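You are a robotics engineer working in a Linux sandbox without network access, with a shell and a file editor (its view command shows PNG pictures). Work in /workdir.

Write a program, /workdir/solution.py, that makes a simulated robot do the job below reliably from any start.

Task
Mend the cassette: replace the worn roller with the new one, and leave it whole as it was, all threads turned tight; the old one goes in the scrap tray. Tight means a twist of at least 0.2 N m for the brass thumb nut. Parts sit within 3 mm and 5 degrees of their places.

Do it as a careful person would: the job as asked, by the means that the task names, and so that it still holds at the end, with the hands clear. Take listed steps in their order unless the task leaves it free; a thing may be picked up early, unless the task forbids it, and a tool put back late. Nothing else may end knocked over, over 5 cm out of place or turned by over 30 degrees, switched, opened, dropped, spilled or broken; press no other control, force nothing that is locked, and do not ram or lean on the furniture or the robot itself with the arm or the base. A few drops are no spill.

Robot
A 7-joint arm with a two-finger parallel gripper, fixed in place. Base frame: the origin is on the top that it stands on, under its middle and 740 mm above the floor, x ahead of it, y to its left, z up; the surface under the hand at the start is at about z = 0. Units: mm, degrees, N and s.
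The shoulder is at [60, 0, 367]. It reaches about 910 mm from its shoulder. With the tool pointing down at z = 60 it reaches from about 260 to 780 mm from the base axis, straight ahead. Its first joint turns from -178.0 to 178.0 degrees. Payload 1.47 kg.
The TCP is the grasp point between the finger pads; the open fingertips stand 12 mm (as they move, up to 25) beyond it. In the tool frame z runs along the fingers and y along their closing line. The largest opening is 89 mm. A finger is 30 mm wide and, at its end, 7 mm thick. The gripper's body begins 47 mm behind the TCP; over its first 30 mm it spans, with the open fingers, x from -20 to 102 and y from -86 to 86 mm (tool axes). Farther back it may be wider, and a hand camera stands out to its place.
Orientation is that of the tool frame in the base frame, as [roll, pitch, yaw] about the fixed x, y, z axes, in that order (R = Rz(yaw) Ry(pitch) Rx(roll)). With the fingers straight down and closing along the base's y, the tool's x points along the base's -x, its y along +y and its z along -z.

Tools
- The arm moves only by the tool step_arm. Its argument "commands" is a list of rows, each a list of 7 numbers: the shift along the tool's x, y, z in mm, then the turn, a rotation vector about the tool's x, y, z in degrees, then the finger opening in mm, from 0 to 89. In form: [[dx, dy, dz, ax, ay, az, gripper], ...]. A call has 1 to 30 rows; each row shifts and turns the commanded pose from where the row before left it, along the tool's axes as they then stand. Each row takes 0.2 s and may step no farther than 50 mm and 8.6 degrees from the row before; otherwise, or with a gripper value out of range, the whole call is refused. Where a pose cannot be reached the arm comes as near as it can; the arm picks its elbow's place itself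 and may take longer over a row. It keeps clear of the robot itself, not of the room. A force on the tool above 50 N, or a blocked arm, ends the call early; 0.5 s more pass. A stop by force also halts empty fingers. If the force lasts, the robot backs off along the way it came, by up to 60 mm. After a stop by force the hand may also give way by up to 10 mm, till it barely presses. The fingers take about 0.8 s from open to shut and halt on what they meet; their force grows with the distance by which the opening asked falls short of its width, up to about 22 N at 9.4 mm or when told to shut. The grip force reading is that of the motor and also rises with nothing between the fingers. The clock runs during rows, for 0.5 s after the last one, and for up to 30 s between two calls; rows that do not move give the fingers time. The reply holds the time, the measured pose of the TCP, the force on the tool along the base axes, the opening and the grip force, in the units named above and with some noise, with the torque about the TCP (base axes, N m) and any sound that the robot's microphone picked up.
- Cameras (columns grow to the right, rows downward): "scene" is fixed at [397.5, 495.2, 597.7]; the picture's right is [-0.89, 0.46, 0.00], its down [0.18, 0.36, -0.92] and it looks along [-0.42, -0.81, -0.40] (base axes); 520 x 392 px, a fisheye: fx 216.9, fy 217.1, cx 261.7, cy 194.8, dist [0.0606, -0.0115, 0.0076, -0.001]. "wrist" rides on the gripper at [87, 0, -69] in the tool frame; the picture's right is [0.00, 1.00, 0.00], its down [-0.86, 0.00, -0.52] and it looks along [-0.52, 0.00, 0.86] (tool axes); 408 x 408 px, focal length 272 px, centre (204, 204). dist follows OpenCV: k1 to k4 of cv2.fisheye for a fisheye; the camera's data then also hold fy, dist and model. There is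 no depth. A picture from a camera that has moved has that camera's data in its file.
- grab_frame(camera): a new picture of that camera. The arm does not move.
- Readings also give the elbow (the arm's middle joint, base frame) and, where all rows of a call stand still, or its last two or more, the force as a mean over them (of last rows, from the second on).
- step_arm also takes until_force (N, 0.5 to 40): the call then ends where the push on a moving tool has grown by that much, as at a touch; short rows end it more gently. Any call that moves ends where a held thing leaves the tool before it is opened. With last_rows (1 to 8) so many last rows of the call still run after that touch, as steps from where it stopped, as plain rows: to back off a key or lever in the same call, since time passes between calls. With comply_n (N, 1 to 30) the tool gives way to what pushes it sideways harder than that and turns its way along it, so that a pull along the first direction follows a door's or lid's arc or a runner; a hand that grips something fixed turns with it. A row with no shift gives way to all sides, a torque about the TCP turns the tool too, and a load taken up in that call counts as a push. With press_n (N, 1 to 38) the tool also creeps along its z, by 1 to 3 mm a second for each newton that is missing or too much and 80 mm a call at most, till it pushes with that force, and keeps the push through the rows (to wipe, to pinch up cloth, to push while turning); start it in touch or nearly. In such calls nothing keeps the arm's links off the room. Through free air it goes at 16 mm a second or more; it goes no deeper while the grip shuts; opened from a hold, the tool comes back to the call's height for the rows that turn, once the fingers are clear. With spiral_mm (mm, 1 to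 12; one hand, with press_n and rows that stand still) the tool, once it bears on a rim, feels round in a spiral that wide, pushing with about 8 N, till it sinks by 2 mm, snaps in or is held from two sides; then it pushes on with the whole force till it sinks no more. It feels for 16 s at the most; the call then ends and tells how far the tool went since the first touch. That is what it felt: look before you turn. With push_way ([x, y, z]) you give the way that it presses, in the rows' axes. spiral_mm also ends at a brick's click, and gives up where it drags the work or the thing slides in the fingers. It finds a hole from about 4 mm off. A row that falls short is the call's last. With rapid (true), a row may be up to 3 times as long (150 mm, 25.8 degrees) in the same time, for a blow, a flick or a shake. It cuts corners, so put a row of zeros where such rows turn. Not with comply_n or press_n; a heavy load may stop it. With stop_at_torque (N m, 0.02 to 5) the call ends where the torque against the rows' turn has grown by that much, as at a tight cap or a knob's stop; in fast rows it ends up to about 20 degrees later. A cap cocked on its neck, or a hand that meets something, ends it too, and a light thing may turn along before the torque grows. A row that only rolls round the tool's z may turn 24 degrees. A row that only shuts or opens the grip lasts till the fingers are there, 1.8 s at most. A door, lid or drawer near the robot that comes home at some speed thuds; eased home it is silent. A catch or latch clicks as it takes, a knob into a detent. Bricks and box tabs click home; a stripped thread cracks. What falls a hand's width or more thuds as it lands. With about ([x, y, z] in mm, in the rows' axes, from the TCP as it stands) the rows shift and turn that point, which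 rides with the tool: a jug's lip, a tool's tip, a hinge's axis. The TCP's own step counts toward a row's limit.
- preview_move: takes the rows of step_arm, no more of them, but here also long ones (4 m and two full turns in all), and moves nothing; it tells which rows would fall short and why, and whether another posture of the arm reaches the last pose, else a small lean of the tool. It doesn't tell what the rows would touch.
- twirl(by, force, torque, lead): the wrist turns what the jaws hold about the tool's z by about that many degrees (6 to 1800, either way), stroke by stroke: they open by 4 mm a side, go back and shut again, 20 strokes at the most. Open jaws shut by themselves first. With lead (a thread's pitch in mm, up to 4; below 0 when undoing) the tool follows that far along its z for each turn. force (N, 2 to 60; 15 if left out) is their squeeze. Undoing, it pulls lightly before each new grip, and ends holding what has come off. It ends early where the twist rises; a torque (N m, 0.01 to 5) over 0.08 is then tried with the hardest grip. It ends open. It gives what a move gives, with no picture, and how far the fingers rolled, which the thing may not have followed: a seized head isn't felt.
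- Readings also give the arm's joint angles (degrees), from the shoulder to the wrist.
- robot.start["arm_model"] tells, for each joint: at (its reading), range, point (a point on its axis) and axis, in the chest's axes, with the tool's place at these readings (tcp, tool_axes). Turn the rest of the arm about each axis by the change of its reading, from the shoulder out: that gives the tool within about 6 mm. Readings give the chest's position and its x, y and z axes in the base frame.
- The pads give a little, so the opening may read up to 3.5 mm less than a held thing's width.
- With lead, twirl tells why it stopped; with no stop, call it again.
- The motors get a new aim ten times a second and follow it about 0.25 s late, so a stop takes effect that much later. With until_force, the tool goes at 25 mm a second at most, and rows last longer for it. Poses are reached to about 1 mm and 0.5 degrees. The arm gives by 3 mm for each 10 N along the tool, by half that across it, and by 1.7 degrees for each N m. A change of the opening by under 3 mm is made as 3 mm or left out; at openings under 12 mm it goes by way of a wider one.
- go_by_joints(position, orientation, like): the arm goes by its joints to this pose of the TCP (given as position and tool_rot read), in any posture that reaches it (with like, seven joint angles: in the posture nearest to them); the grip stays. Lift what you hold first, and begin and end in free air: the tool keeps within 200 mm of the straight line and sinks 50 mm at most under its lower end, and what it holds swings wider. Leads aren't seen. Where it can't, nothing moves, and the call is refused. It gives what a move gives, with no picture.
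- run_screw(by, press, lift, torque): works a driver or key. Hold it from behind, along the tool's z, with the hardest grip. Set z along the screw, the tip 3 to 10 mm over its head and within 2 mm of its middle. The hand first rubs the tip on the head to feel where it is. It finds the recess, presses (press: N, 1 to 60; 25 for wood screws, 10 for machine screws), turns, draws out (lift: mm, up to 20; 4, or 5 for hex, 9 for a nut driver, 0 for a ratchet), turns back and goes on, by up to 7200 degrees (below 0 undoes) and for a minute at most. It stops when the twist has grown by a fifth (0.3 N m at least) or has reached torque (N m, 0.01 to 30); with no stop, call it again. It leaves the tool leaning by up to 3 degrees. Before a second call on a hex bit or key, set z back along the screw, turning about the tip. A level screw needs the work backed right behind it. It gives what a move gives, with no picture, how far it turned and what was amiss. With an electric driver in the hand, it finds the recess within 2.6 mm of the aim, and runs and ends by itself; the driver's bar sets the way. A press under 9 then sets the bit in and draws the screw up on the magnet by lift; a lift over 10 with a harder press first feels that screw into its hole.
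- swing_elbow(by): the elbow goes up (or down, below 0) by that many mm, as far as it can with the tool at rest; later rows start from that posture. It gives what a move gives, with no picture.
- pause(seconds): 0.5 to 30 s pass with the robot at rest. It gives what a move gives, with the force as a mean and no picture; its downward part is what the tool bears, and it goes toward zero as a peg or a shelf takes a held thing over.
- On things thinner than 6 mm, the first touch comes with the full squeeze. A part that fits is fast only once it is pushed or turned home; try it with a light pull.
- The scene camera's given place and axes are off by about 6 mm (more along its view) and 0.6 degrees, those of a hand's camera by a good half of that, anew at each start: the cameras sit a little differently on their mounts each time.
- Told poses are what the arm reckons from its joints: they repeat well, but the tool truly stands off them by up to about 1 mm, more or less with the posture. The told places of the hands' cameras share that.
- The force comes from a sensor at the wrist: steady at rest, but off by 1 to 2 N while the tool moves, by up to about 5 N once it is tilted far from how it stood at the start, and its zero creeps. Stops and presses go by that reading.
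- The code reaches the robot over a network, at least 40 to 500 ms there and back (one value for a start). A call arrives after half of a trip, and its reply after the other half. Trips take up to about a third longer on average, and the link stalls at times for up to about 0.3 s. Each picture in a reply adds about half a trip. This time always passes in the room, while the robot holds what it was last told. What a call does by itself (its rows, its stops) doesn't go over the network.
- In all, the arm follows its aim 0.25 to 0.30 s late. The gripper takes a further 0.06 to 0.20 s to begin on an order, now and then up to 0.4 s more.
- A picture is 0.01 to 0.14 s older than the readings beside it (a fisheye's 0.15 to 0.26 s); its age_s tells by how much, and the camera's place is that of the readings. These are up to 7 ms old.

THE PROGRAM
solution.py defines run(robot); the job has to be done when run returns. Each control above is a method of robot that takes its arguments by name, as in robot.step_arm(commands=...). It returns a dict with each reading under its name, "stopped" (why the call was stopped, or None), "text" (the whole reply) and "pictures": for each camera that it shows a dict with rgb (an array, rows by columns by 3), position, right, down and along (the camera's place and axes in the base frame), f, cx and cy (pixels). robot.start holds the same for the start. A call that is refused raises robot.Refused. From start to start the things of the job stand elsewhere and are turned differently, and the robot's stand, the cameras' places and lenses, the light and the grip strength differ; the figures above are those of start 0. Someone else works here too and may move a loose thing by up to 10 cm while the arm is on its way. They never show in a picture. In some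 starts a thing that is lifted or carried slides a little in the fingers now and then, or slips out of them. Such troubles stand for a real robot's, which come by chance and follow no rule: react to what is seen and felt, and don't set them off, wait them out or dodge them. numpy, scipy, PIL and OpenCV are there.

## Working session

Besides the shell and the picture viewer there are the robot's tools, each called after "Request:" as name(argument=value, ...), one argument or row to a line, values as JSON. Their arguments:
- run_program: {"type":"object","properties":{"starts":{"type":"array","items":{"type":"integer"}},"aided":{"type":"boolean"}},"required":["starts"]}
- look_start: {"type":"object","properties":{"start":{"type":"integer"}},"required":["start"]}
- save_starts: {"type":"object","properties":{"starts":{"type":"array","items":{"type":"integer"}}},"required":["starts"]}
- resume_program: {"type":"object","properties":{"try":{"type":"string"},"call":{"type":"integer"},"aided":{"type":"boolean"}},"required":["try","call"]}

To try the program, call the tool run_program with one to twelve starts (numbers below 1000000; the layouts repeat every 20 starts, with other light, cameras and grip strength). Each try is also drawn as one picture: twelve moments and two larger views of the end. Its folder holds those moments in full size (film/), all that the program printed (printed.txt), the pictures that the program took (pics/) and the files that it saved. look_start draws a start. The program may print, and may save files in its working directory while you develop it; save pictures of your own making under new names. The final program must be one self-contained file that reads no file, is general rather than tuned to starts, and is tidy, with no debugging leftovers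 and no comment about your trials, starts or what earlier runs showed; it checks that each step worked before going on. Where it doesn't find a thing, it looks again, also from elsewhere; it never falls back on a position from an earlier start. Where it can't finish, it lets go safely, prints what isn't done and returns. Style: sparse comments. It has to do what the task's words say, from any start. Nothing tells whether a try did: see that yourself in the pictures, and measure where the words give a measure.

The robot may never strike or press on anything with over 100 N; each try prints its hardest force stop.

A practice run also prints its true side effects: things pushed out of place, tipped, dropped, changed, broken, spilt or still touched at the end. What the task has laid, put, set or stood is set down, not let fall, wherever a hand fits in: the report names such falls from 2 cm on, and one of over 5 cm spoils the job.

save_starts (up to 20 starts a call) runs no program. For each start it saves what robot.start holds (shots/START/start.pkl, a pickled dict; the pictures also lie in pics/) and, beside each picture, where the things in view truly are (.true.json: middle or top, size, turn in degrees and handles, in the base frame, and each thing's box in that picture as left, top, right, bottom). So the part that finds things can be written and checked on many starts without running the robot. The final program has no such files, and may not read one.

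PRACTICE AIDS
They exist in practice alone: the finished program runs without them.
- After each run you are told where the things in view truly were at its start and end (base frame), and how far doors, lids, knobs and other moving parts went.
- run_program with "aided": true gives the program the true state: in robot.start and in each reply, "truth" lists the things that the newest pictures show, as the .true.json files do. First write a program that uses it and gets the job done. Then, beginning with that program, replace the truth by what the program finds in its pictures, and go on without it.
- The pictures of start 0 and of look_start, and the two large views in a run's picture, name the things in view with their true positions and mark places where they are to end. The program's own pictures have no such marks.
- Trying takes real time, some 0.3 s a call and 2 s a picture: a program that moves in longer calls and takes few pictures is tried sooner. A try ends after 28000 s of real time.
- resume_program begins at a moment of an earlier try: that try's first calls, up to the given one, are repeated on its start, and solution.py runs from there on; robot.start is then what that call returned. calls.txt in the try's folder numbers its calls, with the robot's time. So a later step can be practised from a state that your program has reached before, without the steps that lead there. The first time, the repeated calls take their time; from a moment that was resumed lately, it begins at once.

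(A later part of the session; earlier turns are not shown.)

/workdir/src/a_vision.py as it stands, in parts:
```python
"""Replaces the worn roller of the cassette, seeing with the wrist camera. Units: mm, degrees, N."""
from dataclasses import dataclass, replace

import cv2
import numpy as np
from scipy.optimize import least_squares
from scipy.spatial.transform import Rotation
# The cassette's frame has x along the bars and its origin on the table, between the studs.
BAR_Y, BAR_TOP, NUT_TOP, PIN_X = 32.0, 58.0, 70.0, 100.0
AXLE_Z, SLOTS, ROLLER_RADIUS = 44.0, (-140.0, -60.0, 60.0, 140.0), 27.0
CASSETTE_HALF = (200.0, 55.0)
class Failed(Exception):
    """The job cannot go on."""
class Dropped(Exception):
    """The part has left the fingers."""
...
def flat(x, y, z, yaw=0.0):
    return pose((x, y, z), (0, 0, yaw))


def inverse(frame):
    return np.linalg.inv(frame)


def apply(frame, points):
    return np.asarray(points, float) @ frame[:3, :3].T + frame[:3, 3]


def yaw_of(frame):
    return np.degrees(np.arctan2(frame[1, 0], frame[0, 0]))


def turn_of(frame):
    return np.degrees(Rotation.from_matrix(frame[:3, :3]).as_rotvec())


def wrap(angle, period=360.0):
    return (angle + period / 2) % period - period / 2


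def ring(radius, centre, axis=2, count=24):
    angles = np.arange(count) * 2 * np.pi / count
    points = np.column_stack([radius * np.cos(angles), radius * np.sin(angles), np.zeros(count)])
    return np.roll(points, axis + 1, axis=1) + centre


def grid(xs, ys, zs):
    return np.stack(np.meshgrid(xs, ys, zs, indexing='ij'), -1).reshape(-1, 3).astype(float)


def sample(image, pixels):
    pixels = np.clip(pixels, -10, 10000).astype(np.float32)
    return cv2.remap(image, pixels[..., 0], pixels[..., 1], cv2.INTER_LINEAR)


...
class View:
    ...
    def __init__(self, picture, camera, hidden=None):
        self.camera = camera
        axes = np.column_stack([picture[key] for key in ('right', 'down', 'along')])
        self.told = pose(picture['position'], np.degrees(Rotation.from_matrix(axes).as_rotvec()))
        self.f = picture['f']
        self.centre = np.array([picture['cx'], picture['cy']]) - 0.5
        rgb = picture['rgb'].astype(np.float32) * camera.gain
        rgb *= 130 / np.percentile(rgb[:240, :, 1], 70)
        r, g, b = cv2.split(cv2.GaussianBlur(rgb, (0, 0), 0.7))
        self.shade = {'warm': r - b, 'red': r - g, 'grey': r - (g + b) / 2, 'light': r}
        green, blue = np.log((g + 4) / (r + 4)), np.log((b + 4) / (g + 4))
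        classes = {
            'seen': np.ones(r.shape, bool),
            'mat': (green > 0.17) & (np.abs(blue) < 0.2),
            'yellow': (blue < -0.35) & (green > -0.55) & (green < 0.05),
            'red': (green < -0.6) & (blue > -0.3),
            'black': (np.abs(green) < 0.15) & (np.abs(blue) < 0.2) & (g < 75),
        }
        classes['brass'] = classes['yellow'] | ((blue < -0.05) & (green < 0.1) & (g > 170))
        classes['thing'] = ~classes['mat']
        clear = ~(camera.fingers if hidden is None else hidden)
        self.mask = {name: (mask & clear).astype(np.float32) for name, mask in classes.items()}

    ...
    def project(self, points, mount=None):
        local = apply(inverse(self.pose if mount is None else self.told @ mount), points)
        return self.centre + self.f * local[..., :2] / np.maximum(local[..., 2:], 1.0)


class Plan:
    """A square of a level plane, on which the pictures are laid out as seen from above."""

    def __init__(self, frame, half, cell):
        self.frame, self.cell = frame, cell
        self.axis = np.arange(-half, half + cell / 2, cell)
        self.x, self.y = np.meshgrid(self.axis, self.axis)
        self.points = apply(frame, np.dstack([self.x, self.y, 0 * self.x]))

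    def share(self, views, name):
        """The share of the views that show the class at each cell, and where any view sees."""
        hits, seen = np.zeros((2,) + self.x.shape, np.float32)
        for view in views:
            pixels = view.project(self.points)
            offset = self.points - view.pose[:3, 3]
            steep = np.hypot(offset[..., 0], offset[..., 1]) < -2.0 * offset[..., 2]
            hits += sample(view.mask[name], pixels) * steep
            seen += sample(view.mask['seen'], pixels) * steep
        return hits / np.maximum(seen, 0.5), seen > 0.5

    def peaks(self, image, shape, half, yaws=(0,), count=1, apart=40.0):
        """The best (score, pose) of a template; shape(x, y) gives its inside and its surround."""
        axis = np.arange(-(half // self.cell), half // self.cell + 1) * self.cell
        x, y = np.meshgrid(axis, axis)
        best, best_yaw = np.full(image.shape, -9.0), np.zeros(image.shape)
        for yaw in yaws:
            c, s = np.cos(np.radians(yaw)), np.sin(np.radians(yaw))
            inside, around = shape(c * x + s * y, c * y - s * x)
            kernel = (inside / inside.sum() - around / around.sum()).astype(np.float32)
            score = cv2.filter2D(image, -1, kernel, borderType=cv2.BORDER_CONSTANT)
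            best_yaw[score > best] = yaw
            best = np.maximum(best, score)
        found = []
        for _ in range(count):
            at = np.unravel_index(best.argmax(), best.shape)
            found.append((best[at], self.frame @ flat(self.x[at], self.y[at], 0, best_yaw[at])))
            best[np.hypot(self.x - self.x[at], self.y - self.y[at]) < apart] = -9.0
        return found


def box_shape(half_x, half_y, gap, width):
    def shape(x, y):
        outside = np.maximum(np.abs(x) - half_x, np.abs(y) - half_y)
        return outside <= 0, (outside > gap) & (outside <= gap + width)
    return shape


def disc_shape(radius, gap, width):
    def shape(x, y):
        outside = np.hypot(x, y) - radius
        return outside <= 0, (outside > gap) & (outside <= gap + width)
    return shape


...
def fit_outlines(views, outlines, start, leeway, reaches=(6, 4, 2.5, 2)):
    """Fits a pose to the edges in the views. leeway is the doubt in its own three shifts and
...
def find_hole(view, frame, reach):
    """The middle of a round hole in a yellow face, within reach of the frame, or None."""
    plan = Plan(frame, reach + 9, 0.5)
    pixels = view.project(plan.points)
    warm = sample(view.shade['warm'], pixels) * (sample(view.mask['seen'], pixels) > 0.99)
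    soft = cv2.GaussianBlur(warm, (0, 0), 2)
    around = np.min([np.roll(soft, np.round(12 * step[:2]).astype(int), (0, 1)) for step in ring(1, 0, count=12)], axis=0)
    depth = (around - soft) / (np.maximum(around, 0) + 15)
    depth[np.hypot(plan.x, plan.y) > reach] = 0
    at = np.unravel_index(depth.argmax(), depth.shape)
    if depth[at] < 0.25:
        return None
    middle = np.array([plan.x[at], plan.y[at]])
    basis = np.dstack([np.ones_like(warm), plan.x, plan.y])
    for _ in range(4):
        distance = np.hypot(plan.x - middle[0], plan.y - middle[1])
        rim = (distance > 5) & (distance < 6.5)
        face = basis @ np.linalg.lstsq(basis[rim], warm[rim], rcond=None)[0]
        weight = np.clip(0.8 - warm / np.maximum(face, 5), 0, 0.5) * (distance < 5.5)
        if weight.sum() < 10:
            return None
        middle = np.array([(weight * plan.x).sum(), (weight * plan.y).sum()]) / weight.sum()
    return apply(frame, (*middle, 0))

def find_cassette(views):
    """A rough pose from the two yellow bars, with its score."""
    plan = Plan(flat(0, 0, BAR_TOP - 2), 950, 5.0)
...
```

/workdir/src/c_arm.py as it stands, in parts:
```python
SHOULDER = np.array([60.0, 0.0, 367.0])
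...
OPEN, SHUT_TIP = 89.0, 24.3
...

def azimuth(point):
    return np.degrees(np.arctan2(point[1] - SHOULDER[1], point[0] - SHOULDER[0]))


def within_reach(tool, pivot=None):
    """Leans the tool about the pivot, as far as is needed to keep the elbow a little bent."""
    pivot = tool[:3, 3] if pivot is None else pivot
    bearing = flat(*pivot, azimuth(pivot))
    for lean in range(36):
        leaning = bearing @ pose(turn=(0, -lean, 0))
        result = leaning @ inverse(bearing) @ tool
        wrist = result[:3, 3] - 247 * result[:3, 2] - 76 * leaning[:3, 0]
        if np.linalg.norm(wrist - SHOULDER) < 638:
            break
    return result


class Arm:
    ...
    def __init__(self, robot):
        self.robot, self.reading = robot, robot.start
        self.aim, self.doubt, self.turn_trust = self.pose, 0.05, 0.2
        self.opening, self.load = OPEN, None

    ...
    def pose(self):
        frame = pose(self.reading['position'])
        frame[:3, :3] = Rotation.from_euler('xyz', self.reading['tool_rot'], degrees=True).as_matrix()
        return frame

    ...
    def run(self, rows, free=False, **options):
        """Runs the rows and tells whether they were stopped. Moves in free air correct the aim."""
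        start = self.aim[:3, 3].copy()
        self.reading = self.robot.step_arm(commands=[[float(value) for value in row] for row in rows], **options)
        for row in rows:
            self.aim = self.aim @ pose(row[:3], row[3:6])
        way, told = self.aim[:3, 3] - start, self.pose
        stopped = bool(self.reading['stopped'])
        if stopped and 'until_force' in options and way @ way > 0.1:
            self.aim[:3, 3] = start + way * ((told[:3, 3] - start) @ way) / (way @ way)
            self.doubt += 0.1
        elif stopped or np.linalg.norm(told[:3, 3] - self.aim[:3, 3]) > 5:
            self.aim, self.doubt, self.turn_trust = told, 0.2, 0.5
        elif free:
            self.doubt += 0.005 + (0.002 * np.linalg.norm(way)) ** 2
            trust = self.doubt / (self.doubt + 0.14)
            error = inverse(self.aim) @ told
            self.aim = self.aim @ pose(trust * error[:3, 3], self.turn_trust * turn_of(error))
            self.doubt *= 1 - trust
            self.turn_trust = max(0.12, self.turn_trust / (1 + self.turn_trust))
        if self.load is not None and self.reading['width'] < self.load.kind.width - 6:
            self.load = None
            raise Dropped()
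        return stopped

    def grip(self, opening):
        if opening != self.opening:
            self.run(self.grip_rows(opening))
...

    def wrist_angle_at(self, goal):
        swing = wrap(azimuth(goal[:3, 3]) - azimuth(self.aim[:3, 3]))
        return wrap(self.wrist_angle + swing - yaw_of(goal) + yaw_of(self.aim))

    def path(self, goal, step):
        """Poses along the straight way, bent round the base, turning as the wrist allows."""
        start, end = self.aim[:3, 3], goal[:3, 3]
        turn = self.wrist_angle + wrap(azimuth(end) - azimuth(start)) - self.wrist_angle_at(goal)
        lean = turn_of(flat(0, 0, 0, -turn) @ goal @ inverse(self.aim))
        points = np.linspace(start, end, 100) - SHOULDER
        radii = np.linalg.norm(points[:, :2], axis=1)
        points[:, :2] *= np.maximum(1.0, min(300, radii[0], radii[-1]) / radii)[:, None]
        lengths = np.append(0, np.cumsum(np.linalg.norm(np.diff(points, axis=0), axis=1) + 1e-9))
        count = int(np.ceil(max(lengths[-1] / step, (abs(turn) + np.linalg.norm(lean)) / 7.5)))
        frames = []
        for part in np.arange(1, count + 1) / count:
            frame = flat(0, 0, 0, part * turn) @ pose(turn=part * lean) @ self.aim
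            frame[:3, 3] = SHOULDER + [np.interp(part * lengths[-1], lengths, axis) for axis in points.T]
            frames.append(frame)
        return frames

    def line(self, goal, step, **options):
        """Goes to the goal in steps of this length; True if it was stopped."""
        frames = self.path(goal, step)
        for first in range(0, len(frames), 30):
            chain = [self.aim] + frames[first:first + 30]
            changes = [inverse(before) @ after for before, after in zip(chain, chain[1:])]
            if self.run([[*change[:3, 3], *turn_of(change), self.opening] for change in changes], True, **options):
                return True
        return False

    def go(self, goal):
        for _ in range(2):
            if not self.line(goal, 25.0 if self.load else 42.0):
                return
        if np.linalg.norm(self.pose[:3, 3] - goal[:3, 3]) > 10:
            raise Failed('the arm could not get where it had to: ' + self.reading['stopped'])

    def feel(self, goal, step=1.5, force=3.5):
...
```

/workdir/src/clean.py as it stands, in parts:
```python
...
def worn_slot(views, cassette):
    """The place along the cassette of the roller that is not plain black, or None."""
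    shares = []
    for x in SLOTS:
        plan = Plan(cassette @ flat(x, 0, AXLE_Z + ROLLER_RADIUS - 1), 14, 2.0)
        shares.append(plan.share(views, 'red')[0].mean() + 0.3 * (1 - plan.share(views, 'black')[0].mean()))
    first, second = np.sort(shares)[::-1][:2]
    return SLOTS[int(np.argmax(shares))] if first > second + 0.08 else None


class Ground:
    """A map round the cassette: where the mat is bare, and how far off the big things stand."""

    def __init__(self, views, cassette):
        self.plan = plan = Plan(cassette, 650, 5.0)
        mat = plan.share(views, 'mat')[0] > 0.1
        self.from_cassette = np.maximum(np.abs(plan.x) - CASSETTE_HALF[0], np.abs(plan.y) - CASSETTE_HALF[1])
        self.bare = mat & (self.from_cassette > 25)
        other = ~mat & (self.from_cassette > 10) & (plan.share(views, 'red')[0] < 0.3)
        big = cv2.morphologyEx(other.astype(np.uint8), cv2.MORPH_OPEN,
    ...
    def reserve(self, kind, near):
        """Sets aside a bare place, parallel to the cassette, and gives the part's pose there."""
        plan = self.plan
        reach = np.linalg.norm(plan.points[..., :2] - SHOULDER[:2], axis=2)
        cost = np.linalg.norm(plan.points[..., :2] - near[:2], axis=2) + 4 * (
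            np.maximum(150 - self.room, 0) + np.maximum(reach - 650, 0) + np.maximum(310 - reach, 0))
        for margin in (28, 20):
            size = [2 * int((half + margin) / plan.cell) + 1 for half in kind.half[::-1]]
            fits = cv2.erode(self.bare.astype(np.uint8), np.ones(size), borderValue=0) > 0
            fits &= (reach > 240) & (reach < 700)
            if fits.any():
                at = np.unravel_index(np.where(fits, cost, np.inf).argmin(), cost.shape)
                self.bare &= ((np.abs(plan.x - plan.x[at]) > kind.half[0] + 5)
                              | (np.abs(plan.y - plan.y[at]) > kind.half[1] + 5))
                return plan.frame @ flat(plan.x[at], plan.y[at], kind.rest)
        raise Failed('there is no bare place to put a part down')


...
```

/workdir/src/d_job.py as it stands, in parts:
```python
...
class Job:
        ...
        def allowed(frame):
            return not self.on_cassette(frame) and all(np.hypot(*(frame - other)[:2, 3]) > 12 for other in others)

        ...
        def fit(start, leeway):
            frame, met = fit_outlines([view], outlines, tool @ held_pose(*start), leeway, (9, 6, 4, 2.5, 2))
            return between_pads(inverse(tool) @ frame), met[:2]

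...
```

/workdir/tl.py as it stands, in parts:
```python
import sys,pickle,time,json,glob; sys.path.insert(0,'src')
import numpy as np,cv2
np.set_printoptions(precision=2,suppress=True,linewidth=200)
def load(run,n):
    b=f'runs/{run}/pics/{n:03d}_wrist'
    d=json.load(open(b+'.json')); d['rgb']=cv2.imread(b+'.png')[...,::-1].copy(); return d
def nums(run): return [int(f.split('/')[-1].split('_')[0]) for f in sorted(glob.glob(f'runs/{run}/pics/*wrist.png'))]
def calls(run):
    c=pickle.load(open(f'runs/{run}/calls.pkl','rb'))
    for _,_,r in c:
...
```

```bash
cd /workdir && mkdir -p old && cp -r src old/src_v1 && grep -h 'grip<close_on<lift_out' runs/014_start*/log.txt | awk '{for(i=1;i<=NF;i++) if($i=="w") printf "%s ", $(i+1)}'; echo; python3 - <<'E'
p='/workdir/src/a_vision.py'; s=open(p).read()
s=s.replace('''from dataclasses import dataclass, replace

import cv2
import numpy as np
''','''from copy import copy
from dataclasses import dataclass, replace

import cv2
import numpy as np
from scipy import ndimage
''')
s=s.replace('''def yaw_of(frame):''','''def apart(first, second):
    """The level distance between two poses."""
    return np.hypot(*(first - second)[:2, 3])


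def yaw_of(frame):''')
s=s.replace('''        classes['thing'] = ~classes['mat']
''','''        classes['thing'] = ~classes['mat']
        classes['plain'] = classes['thing'] & ~classes['red']
''')
s=s.replace('''        return self.centre + self.f * local[..., :2] / np.maximum(local[..., 2:], 1.0)
''','''        return self.centre + self.f * local[..., :2] / np.maximum(local[..., 2:], 1.0)

    def silhouette(self, points):
        image = np.zeros(self.mask['seen'].shape, np.uint8)
        corners = np.clip(self.project(points), -9000, 9000).round().astype(np.int32)
        return cv2.fillConvexPoly(image, cv2.convexHull(corners), 1)

    def without(self, bodies):
        """A copy that is blind where these point sets are."""
        covered = sum((self.silhouette(points) for points in bodies), np.zeros_like(self.mask['seen']))
        clear = cv2.dilate(covered, np.ones((5, 5))) == 0
        view = copy(self)
        view.mask = {name: mask * clear for name, mask in self.mask.items()}
        return view
''')
s=s.replace('''        """The share of the views that show the class at each cell, and where any view sees."""''','''        """The share of the views that show the class at each cell, and how many views see it."""''')
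s=s.replace("return hits / np.maximum(seen, 0.5), seen > 0.5","return hits / np.maximum(seen, 0.5), seen")
s=s.replace("count=1, apart=40.0):","count=1, spacing=40.0):").replace("self.y - self.y[at]) < apart]","self.y - self.y[at]) < spacing]")
s=s.replace('''    return apply(frame, (*middle, 0))

def''','''    return apply(frame, (*middle, 0))


def''')
open(p,'w').write(s)
E
cat > src/b_parts.py <<'E'


@dataclass(frozen=True, eq=False)
class Kind:
    """A sort of part. Its frame lies at its middle, with z up and y along the fingers' closing line."""
    body: np.ndarray      # points that span its shape
    outlines: list        # edges that show when it lies flat: (points, shade, sign)
    colour: str           # the colour class it is sought by
    shows: tuple          # a colour class and the least share of it in its outline
    shape: object         # its template from above
    half: tuple
    rest: float           # height of its middle when it lies flat
    face: float           # height of the template over its middle
    yaws: tuple = (0,)
    axis: int = 0         # the axis that tells how it lies
    hold: float = 0.0     # height of the TCP over its middle in a grip
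    width: float = 0.0
    engage: float = 0.0   # depth to which it enters its seat
    play: tuple = ()      # shift along and across the fingers and pitch that still let it be seated
    marks: tuple = ()     # further edges that show in the hand


DISC = np.vstack([ring(13.9, (0, 0, z), count=48) for z in (-5.6, 5.6)])
NUT = Kind(DISC, [(DISC[48:], 'warm', 1), (ring(3.2, (0, 0, 6)), 'light', -1)], 'brass', ('brass', 0.5),
           disc_shape(12, 9, 8), (14, 14), rest=6, face=6, axis=2, hold=21.3, width=27.2, engage=6, play=(9, 6, 6))
PLANK = grid(np.linspace(-165, 165, 23), (-9, 9), (-4, 4))
BAR = Kind(PLANK, [(PLANK, 'warm', 1), (ring(3.6, (0, 0, 4)), 'warm', -1)], 'yellow', ('yellow', 0.6),
           box_shape(165, 9, 8, 10), (165, 9), rest=4, face=4, yaws=tuple(range(0, 180, 3)), hold=23, width=18,
           engage=20, play=(12, 6, 12), marks=((ring(2.7, (PIN_X, 0, 4)), 'warm', -1),))
TREAD = np.vstack([ring(radius, (x, 0, 0), 0, 48) for x, radius in ((-18, 25), (-16, 27), (16, 27), (18, 25))])
ROLLER = Kind(TREAD, [(TREAD, 'grey', 1)], 'black', ('black', 0.45), disc_shape(19, 26, 12), (34, 27),
              rest=ROLLER_RADIUS, face=0, hold=15, width=53.6, engage=10, play=(9, 9, 12),
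              marks=((ring(16.2, (18.3, 0, 0), 0, 48), 'light', 1),))
WORN = replace(ROLLER, colour='plain', shows=('red', 0.04))
BOX = np.vstack([ring(8, corner) for corner in grid((-57, 57), (-57, 57), (-20, 20))])
TRAY = Kind(BOX, [(BOX, 'red', 1)], 'red', ('red', 0.4), box_shape(60, 60, 20, 15), (65, 65),
            rest=20, face=20, yaws=tuple(range(0, 90, 6)))
TRAY_FLOOR = 4.0


@dataclass(eq=False)
class Part:
    name: str
    kind: Kind
    frame: np.ndarray = None
    seat: np.ndarray = None

    @property
    def body(self):
        return apply(self.frame, self.kind.body)


def coloured_like(kind, views, frame):
    name, least = kind.shows
    inside = [view.silhouette(apply(frame, 0.9 * kind.body)) for view in views]
    hits, seen = (sum((view.mask[key] * area).sum() for view, area in zip(views, inside)) for key in (name, 'seen'))
    return hits > least * seen


def locate(kind, views, near, radius, allowed):
    """The pose of the part of this kind that lies flat on the table nearest to a pose on it, or None."""
    span = kind.half[0] + 45
    plan = Plan(flat(*near[:2, 3], near[2, 3] + kind.rest + kind.face), radius + span, 2.5 if radius < 200 else 4.0)
    share = plan.share(views, kind.colour)[0]
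    found = []
    for score, guess in plan.peaks(share, kind.shape, span, kind.yaws, count=8, spacing=min(kind.half) + 15):
        if score < 0.35 or apart(guess, near) > radius or not allowed(guess):
            continue
        if kind is BAR:
            guess = centre_bar(views, guess)
        leeway = (8, 8, 0.05, 0, 0, 0 if kind is NUT else 12)
        fits = [fit_outlines(views, kind.outlines, guess @ flat(0, 0, -kind.face, turn), leeway, (8, 6, 4, 2.5, 2))
                for turn in (range(0, 180, 30) if kind.body is TREAD else (0,))]
        frame, met = max(fits, key=lambda fit: fit[1].sum())
        if met.min() > 0.35 and met.mean() > 0.62 and allowed(frame) and coloured_like(kind, views, frame):
            found.append(frame)
    return min(found, key=lambda frame: apart(frame, near), default=None)


def centre_bar(views, guess):
    """Shifts the pose of a bar's top along it to where its three holes and its ends match best."""
    xs = np.arange(-330.0, 331.0)
    yellow, seen = np.zeros((2, len(xs)))
    for view in views:
        pixels = view.project(apply(guess, grid(xs, np.arange(-5, 5.1), (0,))).reshape(len(xs), -1, 3))
        visible = sample(view.mask['seen'], pixels).min(axis=1) > 0.99
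        warm = sample(view.shade['warm'], pixels).clip(0, None).mean(axis=1)
        yellow += visible * warm / np.maximum(cv2.medianBlur(warm.clip(0, 255).astype(np.uint8), 21)[:, 0], 40)
        seen += visible
    yellow /= np.maximum(seen, 1)

    def mismatch(shift):
        model = 1.0 * (np.abs(xs - shift) < 165)
        for x in (-PIN_X, 0, PIN_X):
            model[np.abs(xs - shift - x) < 3] = 0.6
        return ((yellow - model) ** 2)[seen > 0].sum()

    return guess @ flat(min(np.arange(-150.0, 151.0), key=mismatch), 0, 0)


def lumps(views, colour, near, radius):
    """The clusters of space over the table that show the colour in most views, as point sets."""
    plans = [Plan(flat(*near[:2, 3], near[2, 3] + z), radius, 4.0) for z in range(2, 100, 4)]
    shares, counts = np.swapaxes([plan.share(views, colour) for plan in plans], 0, 1)
    labels, count = ndimage.label((shares > 0.6) & (shares * counts > 1.6))
    points = np.array([plan.points for plan in plans])
    sizes = np.bincount(labels.ravel())[1:]
    return [points[labels == k + 1] for k in np.argsort(-sizes)[:12] if sizes[k] >= 15]


def ways_to_lie(kind, lump):
    """Poses from which a part is fitted to a lump."""
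    middle = lump.mean(axis=0)
    if kind is BAR:
        along = np.linalg.svd(lump - middle, full_matrices=False)[2][0]
        frame = flat(*middle, np.degrees(np.arctan2(along[1], along[0]))) @ pose(
            turn=(0, -np.degrees(np.arcsin(along[2])), 0))
        low, high = np.percentile((lump - middle) @ along, (0.5, 99.5))
        shifts = [(low + high) / 2] if high - low > 305 else [low + 165, high - 165] if high - low > 120 else []
        return [frame @ pose((shift, 0, z), (roll, 0, 0))
                for shift in shifts for z in (0, -12) for roll in (0, 45, 90, 135)]
    slants = [(0, 0)] + [(40, yaw) for yaw in range(0, 360, 45)] + [(90, yaw) for yaw in range(0, 180, 30)]
    upright = pose(turn=(0, 0 if kind is NUT else -90, 0))
    return [flat(*middle, yaw) @ pose(turn=(0, slant, 0)) @ upright for slant, yaw in slants]


def locate_anyhow(kind, views, near, radius, known, allowed):
    """The pose of a part that may lie in any way, from views all round it, or None."""
    outlines = [(kind.body, *kind.outlines[0][1:])]
    leeway = (8, 8, 8) + {NUT: (20, 20, 0), BAR: (20, 4, 3)}.get(kind, (0, 20, 20))
    best, best_met = None, 0.5
    for lump in lumps([view.without(known) for view in views], kind.colour, near, radius):
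        if not allowed(pose(lump.mean(axis=0))):
            continue
        for start in ways_to_lie(kind, lump):
            frame, (met,) = fit_outlines(views, outlines, start, leeway, (10, 7, 4, 2.5, 2))
            lowest = apply(frame, kind.body)[:, 2].min() - near[2, 3]
            if met > best_met and -5 < lowest < 80 and allowed(frame) and coloured_like(kind, views, frame):
                best, best_met = frame, met
    return best


def worn_slot(views, cassette):
    """The place along the cassette of the roller that is not plain black, or None."""
    shares = []
    for x in SLOTS:
        plan = Plan(cassette @ flat(x, 0, AXLE_Z + ROLLER_RADIUS - 1), 14, 2.0)
        shares.append(plan.share(views, 'red')[0].mean() + 0.3 * (1 - plan.share(views, 'black')[0].mean()))
    first, second = np.sort(shares)[::-1][:2]
    return SLOTS[int(np.argmax(shares))] if first > second + 0.08 else None


def cassette_height(points, slots):
    """The height of the cassette without bars and nuts, under points given in its frame."""
    x, y = points[..., 0], np.abs(points[..., 1])
    heights = [PLATE_TOP * ((np.abs(x) < 192) & (y < 57)),
               WALL_TOP * ((np.abs(x) < 172) & (np.abs(y - BAR_Y) < 10.5)),
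               BAR_TOP * (np.hypot(np.abs(x) - PIN_X, y - BAR_Y) < 4),
               NUT_TOP * (np.hypot(x, y - BAR_Y) < 5)]
    for slot in slots:
        squared = (ROLLER_RADIUS + 1) ** 2 - (x - slot) ** 2
        heights.append((AXLE_Z + np.sqrt(np.abs(squared))) * ((squared > 0) & (y < 20)))
    return np.max(heights, axis=0)


class Ground:
    """A map round the cassette: where the mat is bare, and how far off the big things stand."""

    def __init__(self, views, cassette):
        self.plan = plan = Plan(cassette, 650, 5.0)
        mat = plan.share(views, 'mat')[0] > 0.1
        self.from_cassette = np.maximum(np.abs(plan.x) - CASSETTE_HALF[0], np.abs(plan.y) - CASSETTE_HALF[1])
        self.bare = mat & (self.from_cassette > 25)
        other = ~mat & (self.from_cassette > 10) & (plan.share(views, 'red')[0] < 0.3)
        big = cv2.morphologyEx(other.astype(np.uint8), cv2.MORPH_OPEN,
                               cv2.getStructuringElement(cv2.MORPH_ELLIPSE, (19, 19)))
        self.room = (cv2.distanceTransform(1 - big, cv2.DIST_L2, 5)
                     - cv2.distanceTransform(big, cv2.DIST_L2, 5)) * plan.cell

    def at(self, layer, points):
        cells = (apply(inverse(self.plan.frame), points)[:, :2] - self.plan.axis[0]) / self.plan.cell
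        return sample(layer.astype(np.float32), np.clip(cells, 0, len(layer) - 1)[None])[0]

    def place_for(self, kind, near, others, margins=(28, 18)):
        """The pose of a part lying parallel to the cassette on bare mat, clear of the other parts."""
        plan, bare = self.plan, self.bare.astype(np.uint8)
        for other in others:
            cells = (apply(inverse(plan.frame), other.body)[:, :2] - plan.axis[0]) / plan.cell
            cv2.fillConvexPoly(bare, cv2.convexHull(cells.round().astype(np.int32)), 0)
        reach = np.linalg.norm(plan.points[..., :2] - SHOULDER[:2], axis=2)
        cost = np.linalg.norm(plan.points[..., :2] - near[:2, 3], axis=2) + 4 * (
            np.maximum(150 - self.room, 0) + np.maximum(reach - 650, 0) + np.maximum(340 - reach, 0))
        for margin in margins:
            size = [2 * int((half + margin) / plan.cell) + 1 for half in kind.half[::-1]]
            fits = (cv2.erode(bare, np.ones(size), borderValue=0) > 0) & (reach > 240) & (reach < 700)
            if fits.any():
                at = np.unravel_index(np.where(fits, cost, np.inf).argmin(), cost.shape)
                return plan.frame @ flat(plan.x[at], plan.y[at], kind.rest)
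        raise Failed('there is no bare place to put a part down')
E
sed -i 's/^BAR_Y, BAR_TOP, NUT_TOP, PIN_X = 32.0, 58.0, 70.0, 100.0/BAR_Y, PIN_X = 32.0, 100.0\nPLATE_TOP, WALL_TOP, BAR_TOP, NUT_TOP = 8.0, 50.0, 58.0, 70.0/' src/a_vision.py
python3 - <<'E'
p='/workdir/src/c_arm.py'; s=open(p).read()
s=s.replace('''def azimuth(point):
    return np.degrees(np.arctan2(point[1] - SHOULDER[1], point[0] - SHOULDER[0]))


def within_reach(tool, pivot=None):
    """Leans the tool about the pivot, as far as is needed to keep the elbow a little bent."""
    pivot = tool[:3, 3] if pivot is None else pivot
    bearing = flat(*pivot, azimuth(pivot))
    for lean in range(36):
        leaning = bearing @ pose(turn=(0, -lean, 0))
        result = leaning @ inverse(bearing) @ tool
        wrist = result[:3, 3] - 247 * result[:3, 2] - 76 * leaning[:3, 0]
        if np.linalg.norm(wrist - SHOULDER) < 638:
            break
    return result
''','''def azimuth(frame):
    return np.degrees(np.arctan2(frame[1, 3] - SHOULDER[1], frame[0, 3] - SHOULDER[0]))


def wrist_of(tool):
    """Where the wrist is, seen from the shoulder."""
    return apply(tool, (0, 0, -247)) - SHOULDER


def within_reach(tool, pivot=None):
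    """Leans the tool about the pivot, as far as is needed to keep the elbow a little bent."""
    pivot = tool if pivot is None else pivot
    bearing = flat(*pivot[:3, 3], azimuth(pivot))
    for lean in range(36):
        leaning = bearing @ pose(turn=(0, -lean, 0))
        result = leaning @ inverse(bearing) @ tool
        if np.linalg.norm(wrist_of(result) - 76 * leaning[:3, 0]) < 638:
            break
    return result
''')
s=s.replace("self.opening, self.load = OPEN, None","self.opening, self.load, self.load_width = OPEN, None, 0.0")
s=s.replace('''        stopped = bool(self.reading['stopped'])
        if stopped and 'until_force' in options and way @ way > 0.1:
            self.aim[:3, 3] = start + way * ((told[:3, 3] - start) @ way) / (way @ way)
            self.doubt += 0.1
        elif stopped or np.linalg.norm(told[:3, 3] - self.aim[:3, 3]) > 5:
            self.aim, self.doubt, self.turn_trust = told, 0.2, 0.5
        elif free:
            self.doubt += 0.005 + (0.002 * np.linalg.norm(way)) ** 2
            trust = self.doubt / (self.doubt + 0.14)
            error = inverse(self.aim) @ told
''','''        error = inverse(self.aim) @ told
        stopped = bool(self.reading['stopped'])
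        if stopped and 'until_force' in options and way @ way > 0.1 and np.linalg.norm(turn_of(error)) < 1:
            self.aim[:3, 3] = start + way * ((told[:3, 3] - start) @ way) / (way @ way)
            self.doubt += 0.1
        elif stopped or np.linalg.norm(error[:3, 3]) > 5:
            self.aim, self.doubt, self.turn_trust, stopped = told, 0.2, 0.5, True
        elif free:
            self.doubt += 0.005 + (0.002 * np.linalg.norm(way)) ** 2
            trust = self.doubt / (self.doubt + 0.14)
''')
s=s.replace('''        if self.load is not None and self.reading['width'] < self.load.kind.width - 6:
            self.load = None
            raise Dropped()
''','''        if self.load is not None and self.reading['width'] < self.load_width - 6:
            raise Dropped()
''')
s=s.replace('''    def wrist_angle_at(self, goal):
        swing = wrap(azimuth(goal[:3, 3]) - azimuth(self.aim[:3, 3]))
''','''    def raise_elbow(self):
        """Long rolls of the wrist let the elbow sag sideways."""
        wrist, elbow = wrist_of(self.aim), self.reading['elbow'] - SHOULDER
        aside = np.cross(wrist, (0, 0, 1))
        if abs(elbow @ aside) > 110 * np.linalg.norm(aside):
            self.reading = self.robot.swing_elbow(by=400)

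    def wrist_angle_at(self, goal):
        swing = wrap(azimuth(goal) - azimuth(self.aim))
''')
s=s.replace("turn = self.wrist_angle + wrap(azimuth(end) - azimuth(start)) - self.wrist_angle_at(goal)","turn = self.wrist_angle + wrap(azimuth(goal) - azimuth(self.aim)) - self.wrist_angle_at(goal)")
s=s.replace('''        frames = self.path(goal, step)
        for first in range(0, len(frames), 30):
            chain = [self.aim] + frames[first:first + 30]
            changes = [inverse(before) @ after for before, after in zip(chain, chain[1:])]
            if self.run([[*change[:3, 3], *turn_of(change), self.opening] for change in changes], True, **options):
                return True
        return False

    def go(self, goal):
        for _ in range(2):
            if not self.line(goal, 25.0 if self.load else 42.0):
                return
        if np.linalg.norm(self.pose[:3, 3] - goal[:3, 3]) > 10:
            raise Failed('the arm could not get where it had to: ' + self.reading['stopped'])
''','''        while True:
            chain = [self.aim] + self.path(goal, step)
            changes = [inverse(before) @ after for before, after in zip(chain, chain[1:31])]
            if self.run([[*change[:3, 3], *turn_of(change), self.opening] for change in changes], True, **options):
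                return True
            if len(chain) <= 31:
                return False

    def go(self, goal):
        for _ in range(2):
            if not self.line(goal, 25.0 if self.load else 42.0):
                return
            self.raise_elbow()
        if np.linalg.norm(self.pose[:3, 3] - goal[:3, 3]) > 10:
            raise Failed('the arm could not get where it had to')
''')
open(p,'w').write(s)
E
python3 - <<'E'
from tl import *
c=pickle.load(open('/workdir/runs/014_start5/calls.pkl','rb'))
print([r['text'][-420:] for n,k,r in c if 'reach' in r.get('text','')][:2])
print(set(str(r.get('stopped'))[:150] for n,k,r in c))
E
```

```text
31.6 18.0 18.0 65.6 53.6 32.0 18.0 18.0 65.5 53.5 31.6 18.1 18.1 65.7 53.6 32.0 18.0 18.0 65.6 53.7 32.0 18.0 18.0 65.5 53.6 32.0 18.0 18.0 65.6 53.6 31.4 18.1 18.1 65.5 54.0 
["01]\nwidth: 26.7\ngrip_force: 28.1\njoint angles: [175.3, -85.9, -90.1, 148.5, -87.8, 86.1, 48.6]\nelbow: [355.9, 28.0, 387.9]\nout of reach, approached as far as the arm can: row 22 (row 22: joint 1 at its end (1 is at the shoulder); short by 9.0 mm and 5.0 degrees)\njoints allow a turn about the tool's z of: [120.0, -220.0]\nchest position: [-0.1, 0.1, 367.1]\nchest axes: [[1.0, 0.0, 0.0], [0.0, 1.0, 0.0], [0.0, 0.0, 1.0]]", "width: 38.1\ngrip_force: 0.0\njoint angles: [175.3, -115.6, -91.7, 149.3, -105.3, 111.0, 51.8]\nelbow: [327.0, 30.9, 239.0]\nout of reach, approached as far as the arm can: row 3 (row 3: joint 1, 2 at its end (1 is at the shoulder); short by 27.0 mm and 0.0 degrees)\njoints allow a turn about the tool's z of: [120.0, -220.0]\nchest position: [-0.1, 0.1, 367.1]\nchest axes: [[1.0, 0.0, 0.0], [0.0, 1.0, 0.0], [0.0, 0.0, 1.0]]"]
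{'None', "stopped in row 9: the force on the tool changed by as much as was asked; the commanded pose now lies on the row's line, as far along as the tool got", "stopped in row 13: the force on the tool changed by as much as was asked; the commanded pose now lies on the row's line, as far along as the tool got"}
```

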